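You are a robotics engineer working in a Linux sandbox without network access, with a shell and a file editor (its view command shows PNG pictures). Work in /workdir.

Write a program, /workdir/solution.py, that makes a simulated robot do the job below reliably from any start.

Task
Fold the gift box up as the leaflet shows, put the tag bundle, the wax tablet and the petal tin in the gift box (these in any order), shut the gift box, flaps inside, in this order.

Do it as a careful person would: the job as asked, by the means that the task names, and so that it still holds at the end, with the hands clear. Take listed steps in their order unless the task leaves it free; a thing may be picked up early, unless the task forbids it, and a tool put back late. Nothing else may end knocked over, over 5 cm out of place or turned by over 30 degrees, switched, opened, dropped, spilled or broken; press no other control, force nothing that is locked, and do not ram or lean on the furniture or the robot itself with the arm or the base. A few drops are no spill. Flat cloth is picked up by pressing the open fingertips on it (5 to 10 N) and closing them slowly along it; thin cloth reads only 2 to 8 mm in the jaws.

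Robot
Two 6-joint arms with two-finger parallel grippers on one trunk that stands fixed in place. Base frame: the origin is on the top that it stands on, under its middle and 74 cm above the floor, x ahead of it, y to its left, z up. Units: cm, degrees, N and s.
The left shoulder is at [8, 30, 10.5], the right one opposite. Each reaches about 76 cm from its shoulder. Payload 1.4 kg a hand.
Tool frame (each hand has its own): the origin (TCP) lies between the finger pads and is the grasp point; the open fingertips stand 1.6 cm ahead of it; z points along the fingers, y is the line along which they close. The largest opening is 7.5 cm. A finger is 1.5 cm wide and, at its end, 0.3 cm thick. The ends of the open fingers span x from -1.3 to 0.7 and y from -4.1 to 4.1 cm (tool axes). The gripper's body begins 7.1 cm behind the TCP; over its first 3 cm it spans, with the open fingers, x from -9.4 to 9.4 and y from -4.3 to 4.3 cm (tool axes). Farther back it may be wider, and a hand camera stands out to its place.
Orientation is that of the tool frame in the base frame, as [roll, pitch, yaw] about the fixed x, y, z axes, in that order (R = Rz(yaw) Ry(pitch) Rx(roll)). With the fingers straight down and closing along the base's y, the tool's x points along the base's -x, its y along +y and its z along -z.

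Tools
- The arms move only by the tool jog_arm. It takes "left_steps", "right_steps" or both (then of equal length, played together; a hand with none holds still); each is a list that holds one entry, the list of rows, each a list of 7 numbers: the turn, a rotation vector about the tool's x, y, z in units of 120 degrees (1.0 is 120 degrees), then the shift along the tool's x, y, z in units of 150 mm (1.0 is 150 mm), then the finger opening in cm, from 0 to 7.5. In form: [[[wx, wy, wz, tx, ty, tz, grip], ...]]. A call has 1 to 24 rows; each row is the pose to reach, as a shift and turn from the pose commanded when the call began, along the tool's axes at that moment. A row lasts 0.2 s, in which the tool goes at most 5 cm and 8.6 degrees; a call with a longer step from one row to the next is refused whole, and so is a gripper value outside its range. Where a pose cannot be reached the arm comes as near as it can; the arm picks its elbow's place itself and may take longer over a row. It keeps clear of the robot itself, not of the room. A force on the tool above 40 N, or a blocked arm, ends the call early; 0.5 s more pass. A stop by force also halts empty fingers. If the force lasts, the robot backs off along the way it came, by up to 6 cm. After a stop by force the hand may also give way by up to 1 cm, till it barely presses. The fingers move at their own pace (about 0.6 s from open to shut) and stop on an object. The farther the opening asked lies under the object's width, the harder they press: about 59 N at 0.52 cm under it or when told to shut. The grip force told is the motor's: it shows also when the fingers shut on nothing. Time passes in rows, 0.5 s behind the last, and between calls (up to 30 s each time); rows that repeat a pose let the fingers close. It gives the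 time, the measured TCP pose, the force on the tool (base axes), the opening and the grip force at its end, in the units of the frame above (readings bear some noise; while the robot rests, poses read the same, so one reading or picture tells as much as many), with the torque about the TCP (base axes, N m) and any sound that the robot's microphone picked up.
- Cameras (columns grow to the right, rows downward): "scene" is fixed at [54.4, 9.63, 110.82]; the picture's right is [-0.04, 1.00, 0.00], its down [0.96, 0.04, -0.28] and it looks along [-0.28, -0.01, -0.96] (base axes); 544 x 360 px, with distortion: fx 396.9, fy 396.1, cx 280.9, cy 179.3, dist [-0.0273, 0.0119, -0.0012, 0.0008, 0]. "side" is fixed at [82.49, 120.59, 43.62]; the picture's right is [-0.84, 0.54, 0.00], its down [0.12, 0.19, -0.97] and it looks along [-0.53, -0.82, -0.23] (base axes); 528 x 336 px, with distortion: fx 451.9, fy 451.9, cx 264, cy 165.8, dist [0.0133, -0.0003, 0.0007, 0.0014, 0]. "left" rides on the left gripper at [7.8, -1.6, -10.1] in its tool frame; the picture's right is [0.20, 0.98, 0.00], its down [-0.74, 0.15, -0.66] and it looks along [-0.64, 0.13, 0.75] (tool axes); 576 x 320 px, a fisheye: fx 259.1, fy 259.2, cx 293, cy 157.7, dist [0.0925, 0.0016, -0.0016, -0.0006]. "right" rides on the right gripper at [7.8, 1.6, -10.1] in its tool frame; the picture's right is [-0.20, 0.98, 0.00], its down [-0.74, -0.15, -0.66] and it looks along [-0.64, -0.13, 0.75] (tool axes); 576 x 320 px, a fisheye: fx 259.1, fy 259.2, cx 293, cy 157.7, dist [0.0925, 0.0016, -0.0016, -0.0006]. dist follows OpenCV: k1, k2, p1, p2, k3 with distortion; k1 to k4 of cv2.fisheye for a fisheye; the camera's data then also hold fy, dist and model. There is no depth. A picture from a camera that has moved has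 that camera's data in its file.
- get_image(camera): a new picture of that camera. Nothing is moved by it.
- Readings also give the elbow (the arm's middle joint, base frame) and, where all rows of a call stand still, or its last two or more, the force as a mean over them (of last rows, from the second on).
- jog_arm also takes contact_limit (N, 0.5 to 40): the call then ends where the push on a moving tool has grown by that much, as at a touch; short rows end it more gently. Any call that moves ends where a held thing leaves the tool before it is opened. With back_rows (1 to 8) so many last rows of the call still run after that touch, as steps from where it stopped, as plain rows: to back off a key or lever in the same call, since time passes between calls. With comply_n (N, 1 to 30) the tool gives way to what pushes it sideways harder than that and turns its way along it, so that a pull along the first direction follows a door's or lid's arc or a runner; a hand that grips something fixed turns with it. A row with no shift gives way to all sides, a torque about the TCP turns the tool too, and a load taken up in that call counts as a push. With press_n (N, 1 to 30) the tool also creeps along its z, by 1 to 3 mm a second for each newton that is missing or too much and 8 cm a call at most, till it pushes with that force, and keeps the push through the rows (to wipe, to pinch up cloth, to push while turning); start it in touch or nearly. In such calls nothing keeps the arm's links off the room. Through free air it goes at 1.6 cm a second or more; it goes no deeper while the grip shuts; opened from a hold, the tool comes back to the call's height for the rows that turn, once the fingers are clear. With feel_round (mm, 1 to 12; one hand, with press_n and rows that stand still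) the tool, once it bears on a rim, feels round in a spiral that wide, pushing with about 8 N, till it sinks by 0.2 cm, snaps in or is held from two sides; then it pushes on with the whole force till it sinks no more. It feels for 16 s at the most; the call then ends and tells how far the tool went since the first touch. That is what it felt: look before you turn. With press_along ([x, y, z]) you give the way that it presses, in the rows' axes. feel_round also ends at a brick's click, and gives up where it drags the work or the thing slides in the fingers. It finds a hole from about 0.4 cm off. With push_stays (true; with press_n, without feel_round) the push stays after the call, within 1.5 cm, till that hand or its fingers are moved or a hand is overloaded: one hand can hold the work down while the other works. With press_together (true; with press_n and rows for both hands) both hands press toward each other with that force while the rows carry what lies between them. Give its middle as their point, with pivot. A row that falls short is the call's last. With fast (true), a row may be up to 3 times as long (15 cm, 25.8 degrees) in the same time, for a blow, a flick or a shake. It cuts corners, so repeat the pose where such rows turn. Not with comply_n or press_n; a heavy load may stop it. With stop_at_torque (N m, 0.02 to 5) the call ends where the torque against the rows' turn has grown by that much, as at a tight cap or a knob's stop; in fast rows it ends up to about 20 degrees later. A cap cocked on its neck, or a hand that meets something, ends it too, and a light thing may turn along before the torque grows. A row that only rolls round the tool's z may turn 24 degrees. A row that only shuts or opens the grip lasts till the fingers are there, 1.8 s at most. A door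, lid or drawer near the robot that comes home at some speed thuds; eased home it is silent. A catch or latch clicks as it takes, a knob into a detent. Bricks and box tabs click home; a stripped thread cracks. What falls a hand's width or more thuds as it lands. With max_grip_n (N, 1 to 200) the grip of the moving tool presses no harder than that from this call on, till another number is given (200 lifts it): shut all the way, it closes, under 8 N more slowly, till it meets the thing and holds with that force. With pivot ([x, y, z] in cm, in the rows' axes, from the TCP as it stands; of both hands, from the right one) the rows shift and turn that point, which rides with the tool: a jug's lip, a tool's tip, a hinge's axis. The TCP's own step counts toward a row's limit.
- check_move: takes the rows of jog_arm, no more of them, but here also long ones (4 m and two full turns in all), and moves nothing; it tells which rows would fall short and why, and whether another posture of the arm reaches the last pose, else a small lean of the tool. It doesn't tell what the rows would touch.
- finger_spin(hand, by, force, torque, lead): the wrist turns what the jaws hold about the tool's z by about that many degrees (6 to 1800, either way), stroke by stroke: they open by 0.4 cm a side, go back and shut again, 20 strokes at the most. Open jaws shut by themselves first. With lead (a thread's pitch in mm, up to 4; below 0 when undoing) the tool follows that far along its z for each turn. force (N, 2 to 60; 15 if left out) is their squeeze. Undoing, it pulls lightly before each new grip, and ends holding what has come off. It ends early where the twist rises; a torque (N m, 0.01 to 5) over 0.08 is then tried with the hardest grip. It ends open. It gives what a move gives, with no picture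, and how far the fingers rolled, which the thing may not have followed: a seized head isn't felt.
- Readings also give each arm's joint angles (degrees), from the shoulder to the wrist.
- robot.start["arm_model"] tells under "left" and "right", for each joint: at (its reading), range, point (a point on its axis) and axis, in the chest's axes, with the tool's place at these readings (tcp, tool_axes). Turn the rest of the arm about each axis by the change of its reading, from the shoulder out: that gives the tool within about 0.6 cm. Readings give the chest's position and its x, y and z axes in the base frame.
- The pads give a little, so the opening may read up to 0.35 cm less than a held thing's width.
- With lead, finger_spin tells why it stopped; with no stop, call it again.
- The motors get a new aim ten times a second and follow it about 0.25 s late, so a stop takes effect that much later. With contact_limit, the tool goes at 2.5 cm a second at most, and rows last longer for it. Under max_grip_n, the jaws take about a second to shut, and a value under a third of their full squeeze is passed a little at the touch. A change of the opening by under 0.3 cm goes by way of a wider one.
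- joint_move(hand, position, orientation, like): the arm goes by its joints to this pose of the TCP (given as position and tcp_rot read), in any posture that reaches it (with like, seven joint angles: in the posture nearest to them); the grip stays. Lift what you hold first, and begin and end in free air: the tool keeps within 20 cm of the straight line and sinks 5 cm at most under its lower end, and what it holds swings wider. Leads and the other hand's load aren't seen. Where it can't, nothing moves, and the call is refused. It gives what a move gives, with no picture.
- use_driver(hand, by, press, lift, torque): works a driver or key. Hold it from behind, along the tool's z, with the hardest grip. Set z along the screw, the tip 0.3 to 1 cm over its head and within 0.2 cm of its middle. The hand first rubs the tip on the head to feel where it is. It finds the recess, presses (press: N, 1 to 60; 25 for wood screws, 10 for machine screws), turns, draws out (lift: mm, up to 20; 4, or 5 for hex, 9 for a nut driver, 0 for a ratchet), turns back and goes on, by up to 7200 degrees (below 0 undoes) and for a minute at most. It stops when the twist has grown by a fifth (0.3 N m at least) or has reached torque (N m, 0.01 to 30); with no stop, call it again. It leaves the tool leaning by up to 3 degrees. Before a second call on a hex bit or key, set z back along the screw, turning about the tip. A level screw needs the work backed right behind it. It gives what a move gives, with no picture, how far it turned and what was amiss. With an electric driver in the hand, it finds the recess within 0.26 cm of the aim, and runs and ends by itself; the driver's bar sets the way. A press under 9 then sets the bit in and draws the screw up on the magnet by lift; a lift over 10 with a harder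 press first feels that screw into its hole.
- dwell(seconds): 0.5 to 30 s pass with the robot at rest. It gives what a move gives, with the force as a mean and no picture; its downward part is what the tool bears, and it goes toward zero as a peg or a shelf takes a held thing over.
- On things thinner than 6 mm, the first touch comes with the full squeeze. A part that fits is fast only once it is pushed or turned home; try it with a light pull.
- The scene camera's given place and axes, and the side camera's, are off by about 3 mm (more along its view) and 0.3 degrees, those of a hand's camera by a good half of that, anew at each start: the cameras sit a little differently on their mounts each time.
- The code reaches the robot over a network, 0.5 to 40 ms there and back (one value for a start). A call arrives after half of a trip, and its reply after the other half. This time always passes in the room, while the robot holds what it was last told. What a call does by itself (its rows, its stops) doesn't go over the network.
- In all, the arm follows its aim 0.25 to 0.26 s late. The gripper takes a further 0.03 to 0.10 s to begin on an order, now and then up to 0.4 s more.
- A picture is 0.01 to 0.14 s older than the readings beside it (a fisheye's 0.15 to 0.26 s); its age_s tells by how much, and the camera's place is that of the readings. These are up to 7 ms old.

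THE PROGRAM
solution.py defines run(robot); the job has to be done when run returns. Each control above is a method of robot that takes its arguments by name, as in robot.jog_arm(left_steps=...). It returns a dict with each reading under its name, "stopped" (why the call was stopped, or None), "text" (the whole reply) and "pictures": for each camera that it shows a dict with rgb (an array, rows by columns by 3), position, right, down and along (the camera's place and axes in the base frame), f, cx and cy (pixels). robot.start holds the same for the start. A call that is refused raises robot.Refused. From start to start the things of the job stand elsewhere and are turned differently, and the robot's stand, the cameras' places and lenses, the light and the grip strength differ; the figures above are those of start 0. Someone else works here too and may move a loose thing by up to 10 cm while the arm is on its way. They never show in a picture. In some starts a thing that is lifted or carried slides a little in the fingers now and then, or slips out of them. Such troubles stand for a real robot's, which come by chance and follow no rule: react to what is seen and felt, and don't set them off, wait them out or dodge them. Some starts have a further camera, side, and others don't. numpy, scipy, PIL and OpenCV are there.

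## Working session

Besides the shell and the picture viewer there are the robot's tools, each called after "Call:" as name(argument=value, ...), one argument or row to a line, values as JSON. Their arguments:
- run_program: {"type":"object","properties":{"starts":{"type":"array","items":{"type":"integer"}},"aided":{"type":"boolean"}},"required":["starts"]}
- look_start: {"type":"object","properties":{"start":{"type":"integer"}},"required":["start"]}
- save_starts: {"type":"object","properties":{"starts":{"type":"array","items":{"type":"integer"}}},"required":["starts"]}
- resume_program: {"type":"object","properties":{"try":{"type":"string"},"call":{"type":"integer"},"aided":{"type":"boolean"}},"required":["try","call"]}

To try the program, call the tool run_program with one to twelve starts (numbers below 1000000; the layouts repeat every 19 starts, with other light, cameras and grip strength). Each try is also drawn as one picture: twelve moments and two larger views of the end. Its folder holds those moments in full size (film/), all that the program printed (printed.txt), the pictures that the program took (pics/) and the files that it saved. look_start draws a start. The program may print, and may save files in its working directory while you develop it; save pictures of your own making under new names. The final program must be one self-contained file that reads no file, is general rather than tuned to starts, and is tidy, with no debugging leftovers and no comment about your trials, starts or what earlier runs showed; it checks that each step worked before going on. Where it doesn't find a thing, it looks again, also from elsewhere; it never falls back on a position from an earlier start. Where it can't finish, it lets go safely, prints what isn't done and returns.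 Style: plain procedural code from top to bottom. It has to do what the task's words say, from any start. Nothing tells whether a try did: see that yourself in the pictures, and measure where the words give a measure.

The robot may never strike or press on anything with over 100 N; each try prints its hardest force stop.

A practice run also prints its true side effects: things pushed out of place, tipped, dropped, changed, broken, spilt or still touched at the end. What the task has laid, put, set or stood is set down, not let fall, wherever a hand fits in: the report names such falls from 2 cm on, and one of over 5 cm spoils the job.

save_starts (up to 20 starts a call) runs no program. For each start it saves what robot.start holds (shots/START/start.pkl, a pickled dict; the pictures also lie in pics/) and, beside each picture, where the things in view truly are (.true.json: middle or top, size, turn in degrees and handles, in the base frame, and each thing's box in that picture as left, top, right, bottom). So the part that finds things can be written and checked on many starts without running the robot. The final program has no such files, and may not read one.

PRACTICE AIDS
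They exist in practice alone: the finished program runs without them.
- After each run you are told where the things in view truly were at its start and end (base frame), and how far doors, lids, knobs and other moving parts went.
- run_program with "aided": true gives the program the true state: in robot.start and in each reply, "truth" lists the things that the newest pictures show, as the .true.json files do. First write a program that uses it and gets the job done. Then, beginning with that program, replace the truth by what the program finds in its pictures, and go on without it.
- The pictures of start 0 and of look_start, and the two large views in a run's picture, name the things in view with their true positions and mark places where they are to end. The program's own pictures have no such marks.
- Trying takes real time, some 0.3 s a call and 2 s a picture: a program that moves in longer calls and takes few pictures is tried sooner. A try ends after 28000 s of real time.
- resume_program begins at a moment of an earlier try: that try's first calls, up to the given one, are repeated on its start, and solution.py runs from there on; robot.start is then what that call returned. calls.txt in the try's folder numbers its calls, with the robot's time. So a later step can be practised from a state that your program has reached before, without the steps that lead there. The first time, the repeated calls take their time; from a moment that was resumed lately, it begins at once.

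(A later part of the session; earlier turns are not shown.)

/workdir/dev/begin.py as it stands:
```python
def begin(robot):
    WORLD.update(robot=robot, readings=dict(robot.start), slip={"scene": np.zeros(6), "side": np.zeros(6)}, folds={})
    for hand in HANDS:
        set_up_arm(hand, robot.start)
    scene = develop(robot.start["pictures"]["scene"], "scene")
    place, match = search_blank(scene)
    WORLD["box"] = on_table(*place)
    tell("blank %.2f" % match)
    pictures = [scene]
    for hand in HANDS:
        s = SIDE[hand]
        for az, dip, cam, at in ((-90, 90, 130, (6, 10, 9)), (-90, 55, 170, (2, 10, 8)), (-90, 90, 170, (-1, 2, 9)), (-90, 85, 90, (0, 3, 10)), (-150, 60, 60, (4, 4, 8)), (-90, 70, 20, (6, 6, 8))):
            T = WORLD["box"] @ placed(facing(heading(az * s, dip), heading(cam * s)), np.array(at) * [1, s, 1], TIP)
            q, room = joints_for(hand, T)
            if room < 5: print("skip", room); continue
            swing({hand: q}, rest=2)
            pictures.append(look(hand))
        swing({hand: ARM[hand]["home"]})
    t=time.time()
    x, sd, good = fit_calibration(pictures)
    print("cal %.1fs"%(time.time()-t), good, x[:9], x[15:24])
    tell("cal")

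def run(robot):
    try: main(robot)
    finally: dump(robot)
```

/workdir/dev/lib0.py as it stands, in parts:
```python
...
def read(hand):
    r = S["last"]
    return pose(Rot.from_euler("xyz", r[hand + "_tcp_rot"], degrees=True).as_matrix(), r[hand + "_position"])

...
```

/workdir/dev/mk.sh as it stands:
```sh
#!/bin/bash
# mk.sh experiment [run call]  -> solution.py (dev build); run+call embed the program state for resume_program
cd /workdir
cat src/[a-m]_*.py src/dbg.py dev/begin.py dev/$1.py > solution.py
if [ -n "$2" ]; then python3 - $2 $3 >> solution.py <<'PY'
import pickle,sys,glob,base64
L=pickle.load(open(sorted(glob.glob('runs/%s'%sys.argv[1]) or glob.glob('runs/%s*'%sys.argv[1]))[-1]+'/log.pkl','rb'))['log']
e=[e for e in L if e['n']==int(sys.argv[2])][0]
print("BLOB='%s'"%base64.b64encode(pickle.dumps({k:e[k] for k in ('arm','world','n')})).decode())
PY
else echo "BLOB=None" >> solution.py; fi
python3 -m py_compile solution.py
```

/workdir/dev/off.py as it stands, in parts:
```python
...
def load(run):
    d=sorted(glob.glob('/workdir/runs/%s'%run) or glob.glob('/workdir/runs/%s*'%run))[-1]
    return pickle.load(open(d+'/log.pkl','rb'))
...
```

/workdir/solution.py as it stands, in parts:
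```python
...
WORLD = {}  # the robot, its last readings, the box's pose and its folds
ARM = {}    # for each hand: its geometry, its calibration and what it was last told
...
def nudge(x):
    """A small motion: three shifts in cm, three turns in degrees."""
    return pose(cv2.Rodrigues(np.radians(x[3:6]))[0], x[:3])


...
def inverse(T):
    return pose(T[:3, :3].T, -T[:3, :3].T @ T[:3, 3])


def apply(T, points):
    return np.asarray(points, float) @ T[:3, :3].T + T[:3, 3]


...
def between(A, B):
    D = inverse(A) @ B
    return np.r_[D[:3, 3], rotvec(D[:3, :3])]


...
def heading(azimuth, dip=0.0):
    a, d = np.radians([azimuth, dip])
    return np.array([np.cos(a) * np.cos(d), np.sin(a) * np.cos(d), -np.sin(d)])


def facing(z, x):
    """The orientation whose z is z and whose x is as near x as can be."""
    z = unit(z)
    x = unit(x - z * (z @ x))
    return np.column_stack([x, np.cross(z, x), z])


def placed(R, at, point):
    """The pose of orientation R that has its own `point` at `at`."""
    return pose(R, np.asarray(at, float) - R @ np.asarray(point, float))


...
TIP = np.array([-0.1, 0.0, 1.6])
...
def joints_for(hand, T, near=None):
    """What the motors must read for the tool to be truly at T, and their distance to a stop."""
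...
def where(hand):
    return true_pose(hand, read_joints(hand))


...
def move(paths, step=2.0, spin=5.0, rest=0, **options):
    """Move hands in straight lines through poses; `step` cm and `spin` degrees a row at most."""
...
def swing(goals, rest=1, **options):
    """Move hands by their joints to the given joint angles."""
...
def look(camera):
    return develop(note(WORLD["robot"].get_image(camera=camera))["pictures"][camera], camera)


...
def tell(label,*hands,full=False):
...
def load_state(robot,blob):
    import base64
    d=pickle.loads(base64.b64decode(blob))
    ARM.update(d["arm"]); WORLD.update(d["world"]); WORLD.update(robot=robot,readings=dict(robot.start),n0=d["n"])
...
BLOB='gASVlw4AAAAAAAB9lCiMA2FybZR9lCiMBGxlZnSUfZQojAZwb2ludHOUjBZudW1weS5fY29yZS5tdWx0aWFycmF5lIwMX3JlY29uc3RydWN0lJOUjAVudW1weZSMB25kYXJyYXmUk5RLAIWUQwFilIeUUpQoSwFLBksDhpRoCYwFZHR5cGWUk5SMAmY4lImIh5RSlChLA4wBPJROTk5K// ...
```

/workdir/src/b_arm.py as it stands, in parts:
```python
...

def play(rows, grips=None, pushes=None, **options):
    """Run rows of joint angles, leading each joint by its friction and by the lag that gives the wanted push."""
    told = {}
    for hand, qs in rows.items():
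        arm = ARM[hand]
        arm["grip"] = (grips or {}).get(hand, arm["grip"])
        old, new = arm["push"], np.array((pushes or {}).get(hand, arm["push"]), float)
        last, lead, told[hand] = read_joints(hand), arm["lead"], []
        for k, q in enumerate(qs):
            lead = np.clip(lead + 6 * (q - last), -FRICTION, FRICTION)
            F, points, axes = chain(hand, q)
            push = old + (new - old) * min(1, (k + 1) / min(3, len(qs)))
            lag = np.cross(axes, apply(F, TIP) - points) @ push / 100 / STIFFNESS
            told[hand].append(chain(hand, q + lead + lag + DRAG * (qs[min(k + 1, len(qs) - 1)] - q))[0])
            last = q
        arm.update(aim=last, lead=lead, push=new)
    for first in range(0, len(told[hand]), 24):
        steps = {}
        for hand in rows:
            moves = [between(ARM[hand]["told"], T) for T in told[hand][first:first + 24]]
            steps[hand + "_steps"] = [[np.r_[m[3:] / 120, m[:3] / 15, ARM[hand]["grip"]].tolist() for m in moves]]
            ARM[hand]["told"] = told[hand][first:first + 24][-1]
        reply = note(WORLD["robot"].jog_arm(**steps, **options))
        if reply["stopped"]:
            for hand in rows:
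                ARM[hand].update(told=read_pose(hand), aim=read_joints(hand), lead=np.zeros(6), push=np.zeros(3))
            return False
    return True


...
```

View /workdir/start0/pics/000_scene.png

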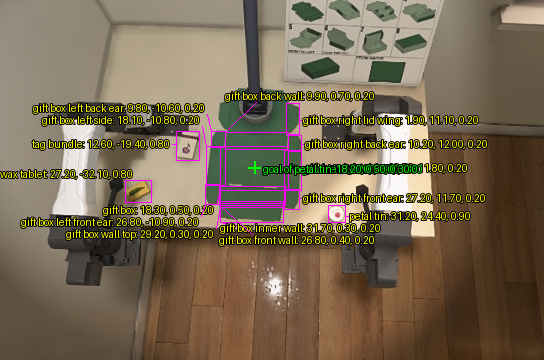

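View /workdir/start0/pics/000_side.png

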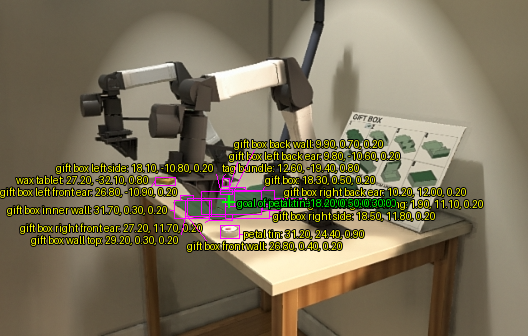

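```bash
cd /workdir && python3 - <<'E'
import cv2,glob,numpy as np
ims=[]
for s in range(19):
    f=glob.glob('shots/%d/pics/*scene.png'%s)[0]
    i=cv2.imread(f)[20:300,60:460].copy(); cv2.putText(i,str(s),(5,20),0,0.7,(0,255,255),2); ims.append(i)
ims.append(ims[0]*0)
W=np.vstack([np.hstack(ims[k:k+4]) for k in range(0,20,4)])
cv2.imwrite('v/a.png',W)
E
cat dev/e5.py dev/e6.py dev/e7.py; cat shots/0/pics/*scene.true.json | head -c 3500
```

```text
def main(robot):
    load_state(robot,BLOB)
    B=WORLD["box"]
    H=lambda z: B@placed(facing(heading(90,55),heading(-120)),[0,-6,z],TIP)
    swing({'right':joints_for('right',H(5))[0]},grips={'right':0})
    move({'right':H(0.4)},step=1); move({'right':H(0.4)},rest=2,pushes={'right':[0,0,-14]}); tell('hold','right')
    pt=[0,3.75,1.6]
    P=lambda v,z,el=70: B@placed(facing(heading(-90,el),heading(180)),[0,v,z],pt)
    h='left'
    at=lambda: apply(inverse(B)@where(h),pt)
    swing({h:joints_for(h,P(14,7))[0]})
    move({h:P(14,1)}); tell('p',h)
    move({h:P(14,0)},step=0.4); tell('p0',h); z0=at()[2]; print(at())
    for v in (13.7,13.4,13.1):
        move({h:P(v,z0)},step=0.2); tell('v%g %s'%(v,at()),h)
    move({h:P(13.1,z0)},rest=2,pushes={h:[0,-3,0]}); tell('push %s'%at(),h)
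    for v,z in ((13.1,0.5),(13,1),(12.7,1.8)):
        move({h:P(v,z0+z)},step=0.2); tell('z%g %s'%(z,at()),h)
    look('left')
    move({h:P(14.5,z0+1.8)},step=0.5,pushes={h:[0,0,0]}); tell('off',h)
import re
def probe(hand,poses):
    ms=[between(ARM[hand]["told"],T) for T in poses]
    r=WORLD["robot"].check_move(**{hand+"_steps":[[np.r_[m[3:]/120,m[:3]/15,ARM[hand]["grip"]].tolist() for m in ms]]})
    m=re.search(r"\(row (\d+): ([^;]*); short by ([\d.]+)",r["text"])
    return (int(m[1])-1,m[2],float(m[3])) if m else (len(poses),r["text"],0)
def main(robot):
    WORLD.update(robot=robot, readings=dict(robot.start), slip={"scene": np.zeros(6), "side": np.zeros(6)}, folds={})
    for hand in HANDS: set_up_arm(hand, robot.start)
    rng=np.random.default_rng(0); out=[]
    swing({'right':np.array([-30,20,80,70,90,0.])},grips={'right':0})
    swing({'left':ARM['left']['home']},grips={'left':0})
    h='left'; t0=time.time()
    while len(out)<500 and time.time()-t0<420:
        R=facing(heading(rng.uniform(-200,40),rng.uniform(15,90)),heading(rng.uniform(0,360)))
        p0=np.array([rng.uniform(22,35),rng.uniform(-5,15),rng.uniform(0,16)])
        p1=np.array([rng.uniform(-8,14),rng.uniform(-12,30),p0[2]])
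        poses=[placed(R,p,TIP) for p in np.linspace(p0,p1,20)]
        q,room=solve_chain(h,poses[0])
        if room<8 or apply(poses[0],[7.8,0,-10.1])[2]<1: continue
        pre=[chain(h,x)[0] for x in np.linspace(ARM[h]['home'],q,5)[1:4]]
        try: k,why,short=probe(h,pre+poses)
        except robot.Refused as e: print(e); continue
        out.append((poses,k-3,why,short))
    pickle.dump(out,open('probe.pkl','wb'))
    import collections; print(len(out),collections.Counter(o[2] for o in out))
def main(robot):
    load_state(robot,BLOB)
    B=WORLD["box"]
    H=lambda z: B@placed(facing(heading(30,70),heading(-150)),[-8,-4,z],TIP)
    swing({'right':joints_for('right',H(5))[0]})
    move({'right':H(0.4)},step=1); move({'right':H(0.4)},rest=2,pushes={'right':[0,0,-22]}); tell('hold','right')
    h='left'
    P=lambda u,z,v=3: B@placed(facing(heading(-90,25),heading(180)),[u,v,z],[0.5,3.75,1.6])
    swing({h:joints_for(h,P(18,7))[0]})
    move({h:[P(18,-2.2),P(14,-2.2)]},step=1)
    move({h:[P(14,0),P(13,3),P(11,5),P(8,6)]},step=0.7); tell('up',h)
    move({h:[P(16,5),P(17,10)]}); tell('off')
    P=lambda u,z,v=0: B@placed(facing(heading(180,55),heading(90)),[u,v,z],TIP)
    print(joints_for(h,P(16,6)),joints_for(h,P(2,2)))
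    P=lambda u,z,v=0: B@placed(facing(heading(200,60),heading(110)),[u,v,z],TIP)
    swing({h:joints_for(h,P(17,8))[0]},grips={h:0})
    move({h:[P(16,3),P(13,2.5)]},step=1)
    for u,z in ((10,4),(7,5),(5,5),(3.5,4),(2.5,3),(2.2,2),(2,1.2),(2,0.6)):
        move({h:P(u,z)},step=0.7); tell('%g %g'%(u,z),h)
    look('side')
    move({h:[P(5,6),P(12,8)]}); tell('off',full=True)
    note(robot.dwell(seconds=30)); tell('30s',full=True)
    move({h:[P(11,5),P(7,5),P(5,5),P(3.5,4),P(2.5,3),P(2,0.6)]},step=0.7); tell('again',h,full=True)
    note(robot.dwell(seconds=30)); tell('30s',h,full=True)
    move({h:[P(5,6),P(12,8)]}); tell('off',full=True)
    note(robot.dwell(seconds=30)); tell('30s',full=True)
    look('side')
{"time_s": 0.0, "things": [{"name": "gift box", "centre": [18.3, 0.5, 0.2], "size": [18.3, 12.5, 0.3], "yaw": 89.0, "tilt": 0, "foot_top_z": [0.0, 0.3], "box": [220, 146, 288, 190]}, {"name": "tag bundle", "centre": [12.6, -19.4, 0.8], "size": [4.8, 8.0, 1.6], "yaw": -97.0, "tilt": 0, "foot_top_z": [0.0, 1.6], "box": [176, 131, 199, 160]}, {"name": "gift box inside", "top": [18.2, 0.5, 0.3], "size": [15.6, 8.8], "yaw": 89.0}, {"name": "wax tablet", "centre": [27.2, -32.1, 0.8], "size": [3.8, 6.2, 1.6], "yaw": 33.0, "tilt": 0, "foot_top_z": [0.0, 1.6], "box": [125, 180, 151, 202]}, {"name": "petal tin", "centre": [31.2, 24.4, 0.9], "size": [4.6, 4.6, 1.7], "yaw": -63.0, "tilt": 0, "foot_top_z": [0.0, 1.7], "box": [328, 205, 345, 222]}, {"name": "gift box right front ear", "centre": [27.2, 11.7, 0.2], "handles": [[29.2, 11.2, 0.2]], "moves": "turns", "axis": [-0.02, -1.0, 0.0], "pivot": [24.5, 11.8, 0.2], "now": -0.0, "shut_open": [90.0, 0.0], "box": [284, 189, 299, 209]}, {"name": "gift box left front ear", "centre": [26.8, -10.9, 0.2], "handles": [[28.9, -10.1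, 0.2]], "moves": "turns", "axis": [-0.02, -1.0, 0.0], "pivot": [24.0, -11.0, 0.2], "now": -0.0, "shut_open": [90.0, 0.0], "box": [205, 184, 220, 204]}, {"name": "gift box right side", "centre": [18.5, 11.8, 0.2], "moves": "turns", "axis": [1.0, -0.02, 0.0], "pivot": [18.5, 9.7, 0.2], "now": 0.0, "shut_open": [90.0, 0.0], "box": [284, 150, 301, 190]}, {"name": "gift box left side", "centre": [18.1, -10.8, 0.2], "moves": "turns", "axis": [-1.0, 0.02, 0.0], "pivot": [18.2, -8.6, 0.2], "now": 0.0, "shut_open": [90.0, 0.0], "box": [206, 146, 225, 185]}, {"name": "gift box inner wall", "centre": [31.7, 0.3, 0.2], "handles": [[33.0, 0.3, 0.2]], "moves": "turns", "axis": [-0.02, -1.0, 0.0], "pivot": [29.6, 0.3, 0.2], "now": 0.0, "shut_open": [90.0, 0.0], "box": [220, 203, 283, 222]}, {"name": "gift box wall top", "centre": [29.2, 0.3, 0.2], "moves": "turns", "axis": [-0.02, -1.0, 0.0], "pivot": [28.9, 0.3, 0.2], "now": -0.0, "shut_open": [90.0, 0.0], "box": [220, 201, 283, 207]}, {"name": "gift box front wall", "centre": [26.8, 0.4, 0.2], "moves": "turns", "axis": [-0.02, -1.0, 0.0], "pivot": [24.6, 0.4, 0.2], "now": -0.0, "shut_open": [90.0, 0.0], "box": [219, 186, 285, 205]}, {"name": "gift box right back ear", "centre": [10.2, 12.0, 0.2], "handles": [[8.4, 11.6, 0.2]], "moves": "turns", "axis": [0.02, 1.0, 0.0], "pivot": [12.6, 12.0, 0.2], "now": 0.0, "shut_open": [90.0, 0.0], "box": [288, 135, 301, 151]}, {"name": "gift box left back ear", "centre": [9.8, -10.6, 0.2], "handles": [[8.0, -9.7, 0.2]], "moves": "turns", "axis": [0.02, 1.0, 0.0], "pivot": [12.2, -10.7, 0.2], "now": 0.0, "shut_open": [90.0, 0.0], "box": [211, 131, 225, 147]}, {"name": "gift box back wall", "centre": [9.9, 0.7, 0.2], "moves": "turns", "axis": [0.02, 1.0, 0.0], "pivot": [12.1, 0.6, 0.2], "now": -0.0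, "shut_open": [90.0, 0.0], "box": [225, 132, 288, 149]}, {"name": "gift box right lid wing", "centre": [1.9, 11.1, 0.2], "handles": [[1.0, 12.2, 0.2]], "moves": "turns", "axis": [1.0, -0.02, 0.0], "pivot": [2.2, 9.5, 0.2], "now": 0.0, "shut_open": [90.0, 0.0], "box": [286, 103, 299, 134]}]}
```

View /workdir/v/a.png

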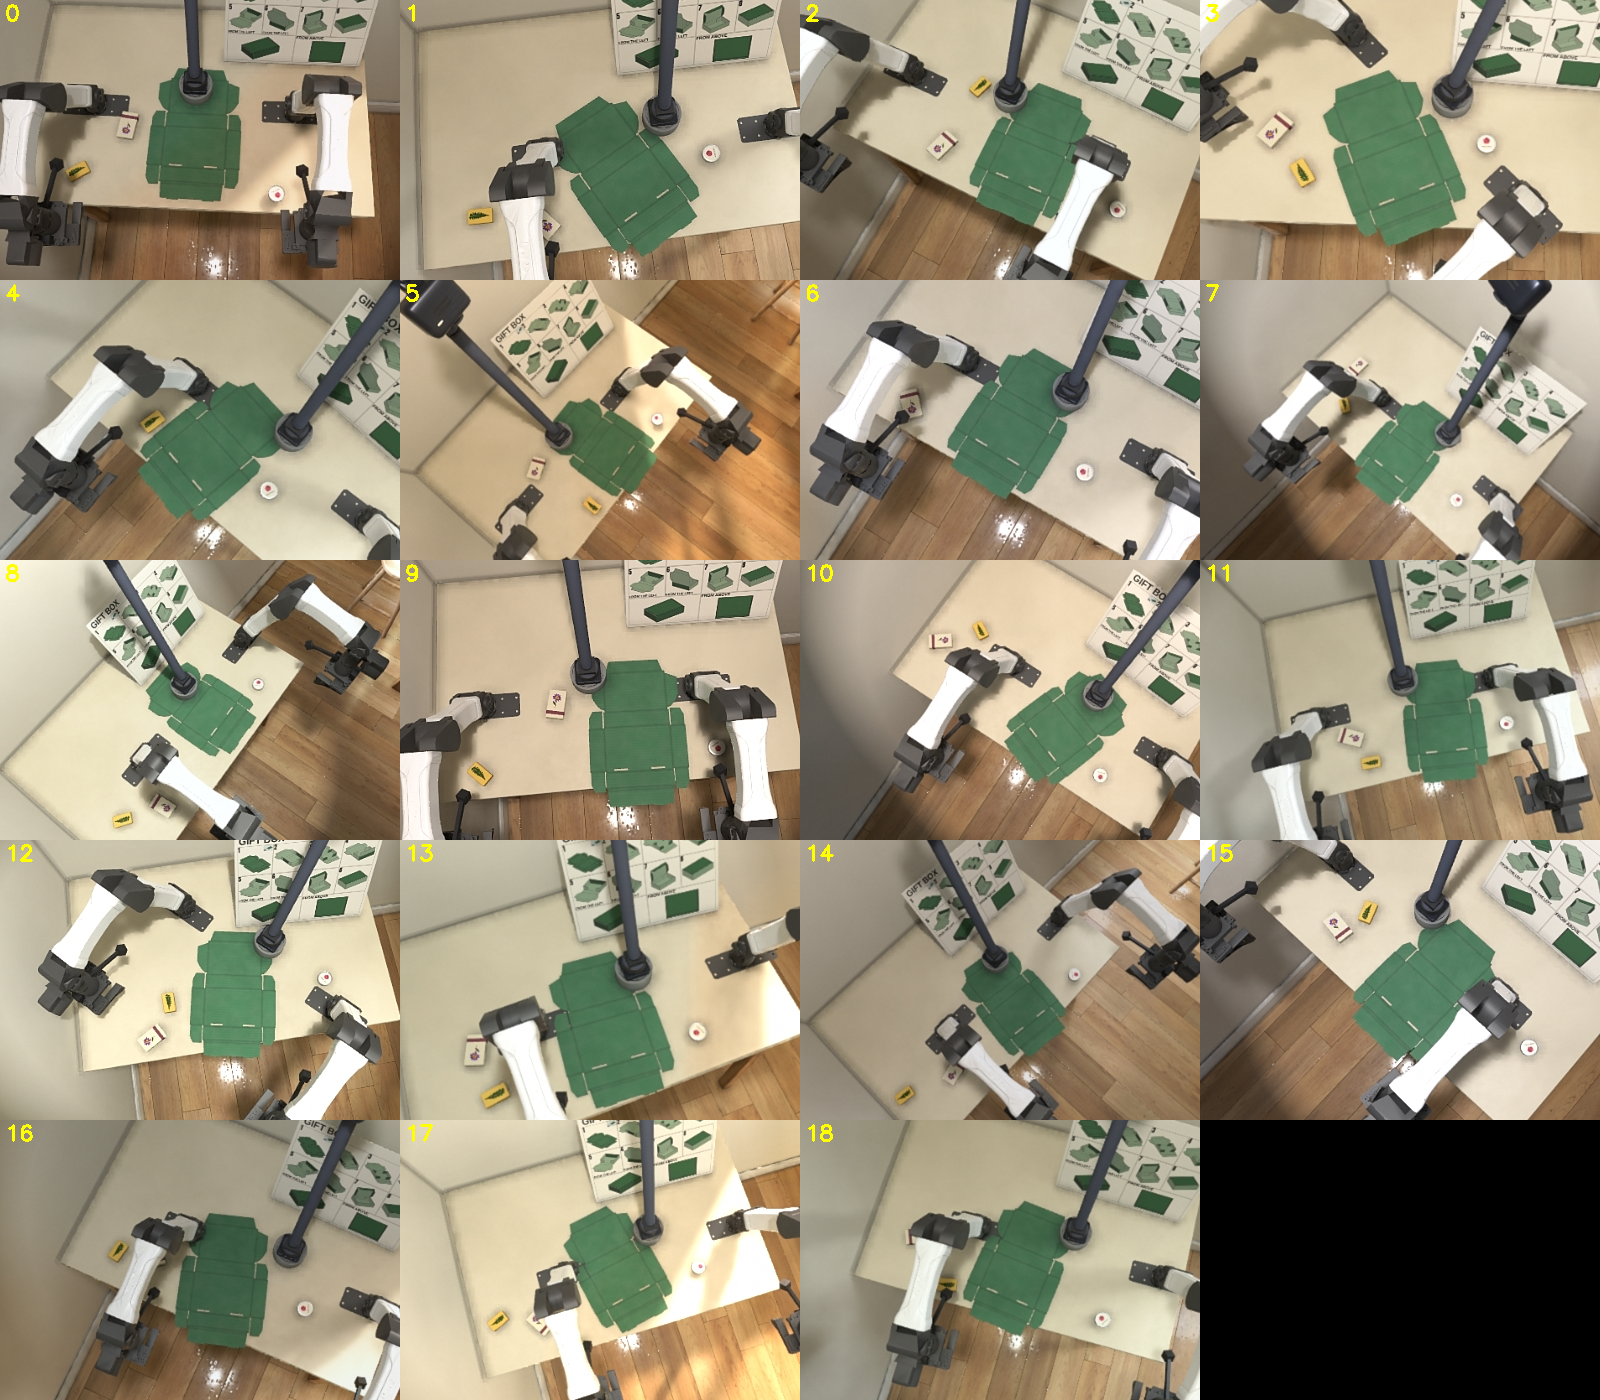

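```bash
cd /workdir && for r in 006 007 008 011; do echo == $r; cut -c1-190 runs/${r}_*/printed.txt | tail -28; done; python3 - <<'E'
import pickle
d=pickle.load(open('/workdir/shots/0/start.pkl','rb'))
print(d['arm_model']['left'])
E
```

```text
== 006
[29] up: box(-0.3 -0.0 -0.1) | l tip(0.3 4.2 4.9) d(0.0 0.2 -0.1) F(4 -3 2)
[30] h: box(-0.3 -0.0 -0.1) | l tip(-0.1 4.5 1.3) d(-0.4 0.5 -0.2) F(0 0 2)
[31] h: box(-0.3 -0.0 -0.1) | l tip(0.2 4.2 0.7) d(-0.1 0.2 -0.1) F(0 0 4)
[32] h: box(-0.3 -0.0 -0.1) | l tip(0.3 4.0 0.6) d(0.0 0.0 0.3) F(0 -0 7)
[33] f[0, 0, -4]: box(-0.3 -0.0 -0.1) | l tip(0.4 4.1 0.6) d(0.1 0.1 0.2) F(1 0 11)
[34] f[0, 0, -8]: box(-0.3 -0.0 -0.1) | l tip(0.4 4.1 0.5) d(0.1 0.1 0.2) F(2 1 14)
[35] f[0, 0, -14]: box(-0.3 -0.0 -0.1) | l tip(0.6 4.2 0.5) d(0.3 0.2 0.1) F(0 2 20)
[36] f[3, 0, -14]: box(-0.3 -0.0 -0.1) | l tip(0.6 4.1 0.5) d(0.3 0.1 0.2) F(-2 3 21)
[37] f[-3, 0, -14]: box(-0.3 -0.0 -0.1) | l tip(0.5 4.3 0.4) d(0.2 0.3 0.1) F(4 5 20)
[38] f[0, 3, -14]: box(-0.3 -0.0 -0.1) | l tip(0.7 4.3 0.3) d(0.4 0.3 0.0) F(1 0 21)
[39] f[0, -3, -14]: box(-0.3 -0.0 -0.1) | l tip(0.3 4.1 0.5) d(0.1 0.1 0.2) F(0 7 19)
[40] f[0, 0, -8]: box(-0.3 -0.0 -0.1) | l tip(0.5 4.1 0.5) d(0.2 0.1 0.2) F(-1 2 14)
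[41] f[0, 0, 0]: box(-0.3 -0.0 -0.1) | l tip(0.3 4.0 0.6) d(0.0 0.0 0.2) F(1 4 10)
[42] up: box(-0.3 -0.0 -0.1) | l tip(0.8 3.6 6.0) d(0.5 -0.4 -0.1) F(-0 1 -4)
[44] up: box(-0.3 -0.0 -0.1) | r tip(0.3 -4.2 5.0) d(0.0 -0.3 0.0) F(4 3 1)
[45] h: box(-0.3 -0.0 -0.1) | r tip(-0.1 -4.7 1.3) d(-0.4 -0.7 -0.2) F(2 -0 2)
[46] h: box(-0.3 -0.0 -0.1) | r tip(0.2 -4.2 0.8) d(-0.1 -0.3 0.0) F(0 -0 2)
[47] h: box(-0.3 -0.0 -0.1) | r tip(0.2 -4.1 0.5) d(-0.0 -0.2 0.2) F(2 -1 7)
[48] f[0, 0, -4]: box(-0.3 -0.0 -0.1) | r tip(0.2 -4.2 0.4) d(-0.0 -0.2 0.1) F(3 0 11)
[49] f[0, 0, -8]: box(-0.3 -0.0 -0.1) | r tip(0.2 -4.2 0.4) d(-0.0 -0.3 0.1) F(2 -1 14)
[50] f[0, 0, -14]: box(-0.3 -0.0 -0.1) | r tip(0.2 -4.3 0.3) d(-0.1 -0.3 0.0) F(3 -1 20)
[51] f[3, 0, -14]: box(-0.3 -0.0 -0.1) | r tip(0.3 -4.3 0.3) d(0.0 -0.4 0.0) F(-1 -2 20)
[52] f[-3, 0, -14]: box(-0.3 -0.0 -0.1) | r tip(-0.1 -4.4 0.2) d(-0.3 -0.4 -0.1) F(5 -1 20)
[53] f[0, 3, -14]: box(-0.3 -0.0 -0.1) | r tip(0.3 -4.2 0.3) d(0.0 -0.2 0.1) F(-1 -6 17)
[54] f[0, -3, -14]: box(-0.3 -0.0 -0.1) | r tip(0.0 -4.6 0.2) d(-0.2 -0.6 -0.1) F(0 2 19)
[55] f[0, 0, -8]: box(-0.3 -0.0 -0.1) | r tip(0.2 -4.2 0.4) d(-0.0 -0.2 0.1) F(-0 -6 11)
[56] f[0, 0, 0]: box(-0.3 -0.0 -0.1) | r tip(0.2 -4.1 0.5) d(-0.0 -0.1 0.2) F(0 -2 8)
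[57] up: box(-0.3 -0.0 -0.1) | r tip(0.7 -3.6 5.8) d(0.4 0.4 -0.2) F(1 1 -4)
== 007
[31] hold: box(-0.3 -0.0 -0.1) | r tip(0.2 -4.4 0.3) d(-0.1 -0.4 -0.1) F(-1 0 19)
[33] p: box(-0.3 -0.0 -0.1) | l tip(-0.0 13.3 4.1) d(-0.4 0.0 -0.1) F(0 -0 2)
[34] p0.5: box(-0.3 -0.0 -0.1) | l tip(0.2 13.3 3.6) d(-0.2 0.0 -0.2) F(0 -2 3)
[35] p0: box(-0.3 -0.0 -0.1) | l tip(0.3 13.4 3.4) d(-0.1 0.1 0.1) F(0 2 7)
[36] v14.5: box(-0.3 -0.0 -0.1) | l tip(0.5 12.6 3.3) d(0.1 0.3 0.1) F(4 6 4)
   [37] ['stopped in row 2 (left hand): the force on the tool passed its limit at 40 N (the readings are from after the stop); the commanded pose is now the measured one']
[37] v13.5: box(-0.3 -0.0 -0.1) | l tip(0.6 11.9 3.4) d(0.0 0.0 0.0) F(-4 -4 2)
[38] v13: box(-0.3 -0.0 -0.1) | l tip(0.8 11.5 3.4) d(0.4 0.7 0.1) F(-2 1 2)
[39] v12.5: box(-0.3 -0.0 -0.1) | l tip(0.8 11.2 3.3) d(0.4 0.9 0.1) F(6 11 8)
[40] v12: box(-0.3 -0.3 -0.5) | l tip(0.8 11.1 3.3) d(0.4 1.0 0.1) F(5 15 12)
[41] v11: box(-0.4 -1.1 -1.1) | l tip(0.8 11.1 3.3) d(0.4 1.3 0.0) F(4 18 15)
[43] a30: box(-0.5 -1.1 -0.7) | l tip(0.6 10.8 4.3) d(0.1 0.6 -0.4) F(-0 2 -3)
[44] back: box(-0.5 -1.1 -0.7)
[45] a60: box(-0.5 -1.1 -0.7) | l tip(0.5 9.8 5.6) d(0.1 0.5 0.0) F(0 1 -4)
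[46] back: box(-0.5 -1.1 -0.7)
[47] a90: box(-0.5 -1.1 -0.8) | l tip(0.4 8.5 6.0) d(-0.1 0.5 0.0) F(-0 3 -2)
[48] back: box(-0.5 -1.0 -0.8)
[49] a120: box(-0.5 -1.0 -0.7) | l tip(0.3 7.1 5.4) d(-0.2 0.5 -0.2) F(0 2 3)
[51] back: box(-0.5 -1.0 -0.7)
[52] a150: box(-0.5 -1.0 -0.5) | l tip(0.5 6.3 4.5) d(-0.1 0.5 -0.2) F(1 2 3)
[53] back: box(-0.5 -1.0 -0.6)
[54] 5s: box(-0.5 -1.0 -0.6)
[55] 25s: box(-0.5 -0.9 -0.5)
== 008
   [31] ["right hand out of reach, approached as far as the arm can: row 2 (row 2: the arm would meet the robot's body; short by 0.7 cm and 2.0 degrees)"]
[31] hold: box(-0.3 0.2 0.1) | r tip(0.2 -6.2 0.4) d(-0.1 -0.0 0.1) F(1 0 13)
[33] p: box(-0.3 0.2 0.1) | l tip(0.2 10.4 2.1) d(-0.2 0.2 -0.2) F(0 0 2)
[34] p0: box(-0.3 0.2 0.1) | l tip(0.5 10.3 1.4) d(0.0 0.0 0.1) F(0 -1 6)
[ 0.04 14.    0.08]
[35] v13.7 [-0.1  13.85  0.13]: box(-0.3 0.2 0.1) | l tip(0.3 10.2 1.4) d(-0.1 0.2 0.0) F(-3 6 3)
[36] v13.4 [-0.12 13.82  0.13]: box(-0.3 0.2 0.2) | l tip(0.3 10.1 1.4) d(-0.2 0.4 -0.0) F(-4 6 3)
[37] v13.1 [-0.14 13.82  0.11]: box(-0.3 0.2 0.2) | l tip(0.3 10.1 1.3) d(-0.2 0.7 -0.1) F(-2 8 4)
[38] push [-0.16 13.33  0.16]: box(-0.3 0.2 0.2) | l tip(0.3 9.6 1.4) d(-0.2 0.2 0.0) F(-1 6 4)
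[39] z0.5 [-0.11 12.45  0.83]: box(-0.3 0.2 0.2) | l tip(0.4 8.8 2.2) d(-0.1 -0.6 0.3) F(0 0 -4)
[40] z1 [ 0.39 11.79  1.38]: box(-0.3 0.2 0.2) | l tip(0.8 8.1 2.8) d(0.3 -1.1 0.5) F(0 1 -4)
[41] z1.8 [ 0.54 11.36  2.15]: box(-0.3 0.2 0.2) | l tip(1.0 7.7 3.6) d(0.5 -1.2 0.5) F(0 1 -3)
[43] off: box(-0.3 0.2 0.2) | l tip(0.3 10.5 3.3) d(-0.2 -0.3 0.1) F(3 -4 1)
== 011
[25] hold: box(-0.1 0.2 0.1) | r tip(-8.8 -4.1 -0.1) d(-0.9 0.1 -0.5) F(2 2 23)
[28] up: box(-0.1 0.1 -0.1) BE+=1 BE-=1 FW=61 WT=11 IW=9 | l tip(10.0 1.3 10.2) d(1.2 -0.0 0.8) F(8 4 5)
[29] off: box(-0.1 0.1 -0.1) FW=27 WT=1 IW=1
(array([ 20.65,  50.18,  51.47,  98.42,  60.71, -37.87]), np.float64(-10.423547745694748)) (array([ 37.92,  32.03,  90.87,  67.59,  55.47, -18.79]), np.float64(20.410267105782395))
[32] 10 4: box(-0.1 0.1 -0.1) FW=47 WT=4 IW=4 | l tip(11.4 -0.3 3.9) d(1.3 -0.2 -0.1) F(6 -3 1)
[33] 7 5: box(-0.1 0.1 -0.2) FW=68 | l tip(8.2 -0.1 4.7) d(1.1 -0.0 -0.3) F(8 -4 2)
[34] 5 5: box(-0.1 0.1 -0.2) FW=94 WT=3 IW=2 | l tip(6.1 -0.1 4.9) d(1.0 -0.0 -0.0) F(6 -4 2)
[35] 3.5 4: box(-0.1 0.1 -0.2) FW=122 | l tip(3.9 -0.2 4.2) d(0.3 -0.1 0.3) F(5 -5 3)
[36] 2.5 3: box(-0.1 0.1 -0.2) FW=139 | l tip(2.8 -0.2 3.3) d(0.2 -0.1 0.3) F(4 -4 2)
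[37] 2.2 2: box(-0.1 0.1 -0.2) FW=142 | l tip(2.5 -0.2 2.9) d(0.2 -0.1 1.0) F(5 -1 9)
[38] 2 1.2: box(-0.1 0.1 -0.2) WT=6 | l tip(2.4 -0.3 2.8) d(0.3 -0.2 1.7) F(8 -2 14)
[39] 2 0.6: box(-0.1 0.1 -0.2) FW=143 | l tip(2.4 -0.2 2.8) d(0.3 -0.1 2.2) F(7 -2 16)
[41] off: box(-0.1 0.1 -0.1) BE+=1 BE-=1 FW=79 WT=2 IW=2
[42] 30s: box(-0.1 0.1 -0.1) BE+=1 BE-=1 FW=79 WT=1 IW=1
[43] again: box(-0.1 0.1 -0.2) BE-=1 FW=142 WT=1 IW=1 | l tip(2.8 -0.5 2.7) d(0.7 -0.4 2.1) F(10 -1 16)
[44] 30s: box(-0.2 0.0 -0.2) BE-=1 FW=142 WT=2 IW=1 | l tip(2.8 -0.4 2.7) d(0.7 -0.4 2.1) F(9 0 16)
[45] off: box(-0.2 0.0 -0.1) BE+=1 BE-=2 FW=84 WT=2 IW=1
[46] 30s: box(-0.2 0.0 -0.1) BE+=1 BE-=1 FW=84 WT=1 IW=1
{'at': [0.55, 24.64, 0.0, 74.54, 80.58, 89.42, 0.8], 'range': [[-148.0, 173.0], [-88.0, 118.0], [0.0, 0.0], [2.0, 175.0], [-88.0, 88.0], [2.0, 178.0], [-118.0, 118.0]], 'point': [[6.0, 30.0, -4.09], [8.0, 29.98, 0.0], [8.0, 29.98, 0.0], [19.01, 29.87, 24.0], [44.15, 29.63, 26.01], [48.13, 29.59, 18.63], [44.19, 29.59, 15.08]], 'axis': [[0.0, 0.0, -1.0], [0.0097, 1.0, 0.0], [0.0, 0.0, 0.0], [0.0097, 1.0, 0.0], [0.0097, 1.0, 0.0], [0.9999, -0.0097, 0.0042], [-0.0041, 0.0102, 0.9999]], 'slides': [False, False, False, False, False, False, False], 'tcp': [39.85, 29.44, 1.97], 'tool_axes': [[-1.0, -0.0043, -0.0041], [-0.0042, 0.9999, -0.0102], [0.0041, -0.0102, -0.9999]]}
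```

```bash
cd /workdir && rm dev/cal*.pkl && cat > dev/e8.py <<'E'
def main(robot):
    load_state(robot,BLOB)
    B=WORLD["box"]
    H=lambda z: B@placed(facing(heading(80,65),heading(-10)),[1,-4,z],TIP)
    swing({'right':joints_for('right',H(5))[0]},grips={'right':0})
    move({'right':H(0.4)},step=1); move({'right':H(0.4)},rest=2,pushes={'right':[0,0,-24]}); tell('hold','right')
    pt=[-0.1,3.75,1.6]
    h='left'
    at=lambda: apply(inverse(B)@where(h),pt)
    for el,u in ((85,0),(70,0),(55,0),(70,8.5)):
        P=lambda v,z: B@placed(facing(heading(-90,el),heading(180)),[u,v,z],pt)
        swing({h:joints_for(h,P(14.2,4))[0]})
        move({h:P(14.2,1)})
        move({h:P(14.2,-0.2)},step=0.4); z0=at()[2]; print('--- el',el,at())
        move({h:P(13.3,z0)},step=0.2,pushes={h:[0,-4,-2]}); tell('slide %s'%at(),h)
        move({h:P(13.3,z0)},rest=2,pushes={h:[0,-8,-2]}); tell('push %s'%at(),h)
        look('left')
        for z in (0.2,0.4,0.7):
            move({h:P(13.3,z0+z)},step=0.1,pushes={h:[0,-7,0]}); tell('z%g %s'%(z,at()),h)
        look('left')
        move({h:P(14.5,z0+2)},step=0.5,pushes={h:[0,0,0]}); tell('off',h)
E
dev/mk.sh e8 && sed -i '$d' solution.py && echo "BLOB='$(base64 -w0 runs/006_start0/state_cal.pkl)'" >> solution.py
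```

```text
(no output)
```

Call:
resume_program(
  try="006_start0",
  call=28,
  aided=true,
)

```text
start 0: the program crashed; ended at 66 s after 4 calls; force stops 0; side effects: gift box is still touched; picture: runs/012_start0/film.png
truly, at the start (base frame, cm): gift box middle [18.3, 0.5, 0.2], turned 89.0 degrees; tag bundle middle [12.6, -19.4, 0.8], turned -97.0 degrees; gift box inside top [18.2, 0.5, 0.3], turned 89.0 degrees; wax tablet middle [27.2, -32.1, 0.8], turned 33.0 degrees; petal tin middle [31.2, 24.4, 0.9], turned -63.0 degrees; gift box right front ear middle [27.2, 11.7, 0.2], turned to -0.0 degrees (shut 90.0, open 0.0); gift box left front ear middle [26.8, -10.9, 0.2], turned to -0.0 degrees (shut 90.0, open 0.0); gift box right side middle [18.5, 11.8, 0.2], turned to 0.0 degrees (shut 90.0, open 0.0); gift box left side middle [18.1, -10.8, 0.2], turned to 0.0 degrees (shut 90.0, open 0.0); gift box inner wall middle [31.7, 0.3, 0.2], turned to 0.0 degrees (shut 90.0, open 0.0); gift box wall top middle [29.2, 0.3, 0.2], turned to -0.0 degrees (shut 90.0, open 0.0); gift box front wall middle [26.8, 0.4, 0.2], turned to -0.0 degrees (shut 90.0, open 0.0); gift box right back ear middle [10.2, 12.0, 0.2], turned to 0.0 degrees (shut 90.0, open 0.0); gift box left back ear middle [9.8, -10.6, 0.2], turned to 0.0 degrees (shut 90.0, open 0.0); gift box back wall middle [9.9, 0.7, 0.2], turned to -0.0 degrees (shut 90.0, open 0.0); gift box right lid wing middle [1.9, 11.1, 0.2], turned to 0.0 degrees (shut 90.0, open 0.0)
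truly, at the end (base frame, cm): gift box middle [18.4, 0.7, 0.2], turned 89.0 degrees; tag bundle middle [12.6, -19.4, 0.8], turned -97.0 degrees; gift box inside top [18.2, 0.7, 0.3], turned 89.0 degrees; wax tablet middle [27.2, -32.1, 0.8], turned 33.0 degrees; petal tin middle [31.2, 24.4, 0.9], turned -63.0 degrees; gift box left side middle [18.2, -10.7, 0.2], turned to 0.0 degrees (shut 90.0, open 0.0); gift box front wall middle [26.8, 0.5, 0.2], turned to 0.0 degrees (shut 90.0, open 0.0); gift box left front ear middle [26.8, -10.8, 0.2], turned to 0.0 degrees (shut 90.0, open 0.0); gift box back wall middle [9.9, 0.8, 0.2], turned to 0.0 degrees (shut 90.0, open 0.0); gift box wall top middle [29.3, 0.5, 0.2], turned to -0.0 degrees (shut 90.0, open 0.0); gift box left back ear middle [9.8, -10.5, 0.2], turned to 0.0 degrees (shut 90.0, open 0.0); gift box inner wall middle [31.7, 0.4, 0.2], turned to -0.0 degrees (shut 90.0, open 0.0); gift box right side middle [18.6, 12.0, 0.2], turned to 0.0 degrees (shut 90.0, open 0.0); gift box right front ear middle [27.2, 11.8, 0.2], turned to -0.0 degrees (shut 90.0, open 0.0); gift box lid middle [2.0, 0.9, 0.2], turned to 0.0 degrees (shut 90.0, open 0.0); gift box left lid wing middle [1.6, -9.4, 0.2], turned to 0.0 degrees (shut 90.0, open 0.0)
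truly, parts that move: gift box right front ear turns from 90 (shut) to 0 (open) degrees: -0 at the start, -0 to -0 on the way, -0 at the end; gift box left front ear turns from 90 (shut) to 0 (open) degrees: -0 at the start, -0 to -0 on the way, 0 at the end; gift box right side turns from 90 (shut) to 0 (open) degrees: 0 at the start, 0 to 0 on the way, 0 at the end; gift box left side turns from 90 (shut) to 0 (open) degrees: 0 at the start, 0 to 0 on the way, 0 at the end; gift box inner wall turns from 90 (shut) to 0 (open) degrees: 0 at the start, 0 to 0 on the way, -0 at the end; gift box wall top turns from 90 (shut) to 0 (open) degrees: -0 at the start, -0 to -0 on the way, -0 at the end; gift box front wall turns from 90 (shut) to 0 (open) degrees: -0 at the start, -0 to -0 on the way, 0 at the end; gift box right back ear turns from 90 (shut) to 0 (open) degrees: 0 at the start, 0 to 0 on the way, 0 at the end
Traceback (most recent call last):
  File "solution.py", line 580, in run
    try: main(robot)
         ~~~~^^^^^^^
  File "solution.py", line 588, in main
    move({'right':H(0.4)},step=1); move({'right':H(0.4)},rest=2,pushes={'right':[0,0,-24]}); tell('hold','right')
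                                   ~~~~^^^^^^^^^^^^^^^^^^^^^^^^^^^^^^^^^^^^^^^^^^^^^^^^^^^^
  File "solution.py", line 255, in move
    return play({hand: qs[1:] + qs[-1:] * rest for hand, qs in rows.items()}, **options)
  File "solution.py", line 234, in play
    reply = note(WORLD["robot"].jog_arm(**steps, **options))
                 ~~~~~~~~~~~~~~~~~~~~~~^^^^^^^^^^^^^^^^^^^^
Refused: row 1 steps farther than a row can; nothing moved
```

```bash
cd /workdir && head -c 1800 runs/012_start0/printed.txt
```

```text
Traceback (most recent call last):
  File "solution.py", line 580, in run
    try: main(robot)
         ~~~~^^^^^^^
  File "solution.py", line 588, in main
    move({'right':H(0.4)},step=1); move({'right':H(0.4)},rest=2,pushes={'right':[0,0,-24]}); tell('hold','right')
                                   ~~~~^^^^^^^^^^^^^^^^^^^^^^^^^^^^^^^^^^^^^^^^^^^^^^^^^^^^
  File "solution.py", line 255, in move
    return play({hand: qs[1:] + qs[-1:] * rest for hand, qs in rows.items()}, **options)
  File "solution.py", line 234, in play
    reply = note(WORLD["robot"].jog_arm(**steps, **options))
                 ~~~~~~~~~~~~~~~~~~~~~~^^^^^^^^^^^^^^^^^^^^
Refused: row 1 steps farther than a row can; nothing moved
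```

```bash
cd /workdir && python3 - <<'E'
s=open('src/b_arm.py').read()
s=s.replace('''        arm.update(aim=last, lead=lead, push=new)
    for first''','''        arm.update(aim=last, lead=lead, push=new)
    told = short_rows(told)
    for first''')
s=s.replace('''def play(rows''','''def short_rows(told):
    """Split the rows that step farther than a row may."""
    split = {hand: [ARM[hand]["told"]] for hand in told}
    for poses in zip(*told.values()):
        gaps = np.array([between(done[-1], T) for done, T in zip(split.values(), poses)])
        count = 1 + int(max(np.linalg.norm(gaps[:, :3], axis=1).max() / 4.5, np.linalg.norm(gaps[:, 3:], axis=1).max() / 7))
        for done, gap in zip(split.values(), gaps):
            done += [done[-1] @ nudge(gap * (i + 1) / count) for i in range(count)]
    return {hand: done[1:] for hand, done in split.items()}


def play(rows''')
open('src/b_arm.py','w').write(s)
E
dev/mk.sh e8 && sed -i '$d' solution.py && echo "BLOB='$(base64 -w0 runs/006_start0/state_cal.pkl)'" >> solution.py
```

```text
(no output)
```

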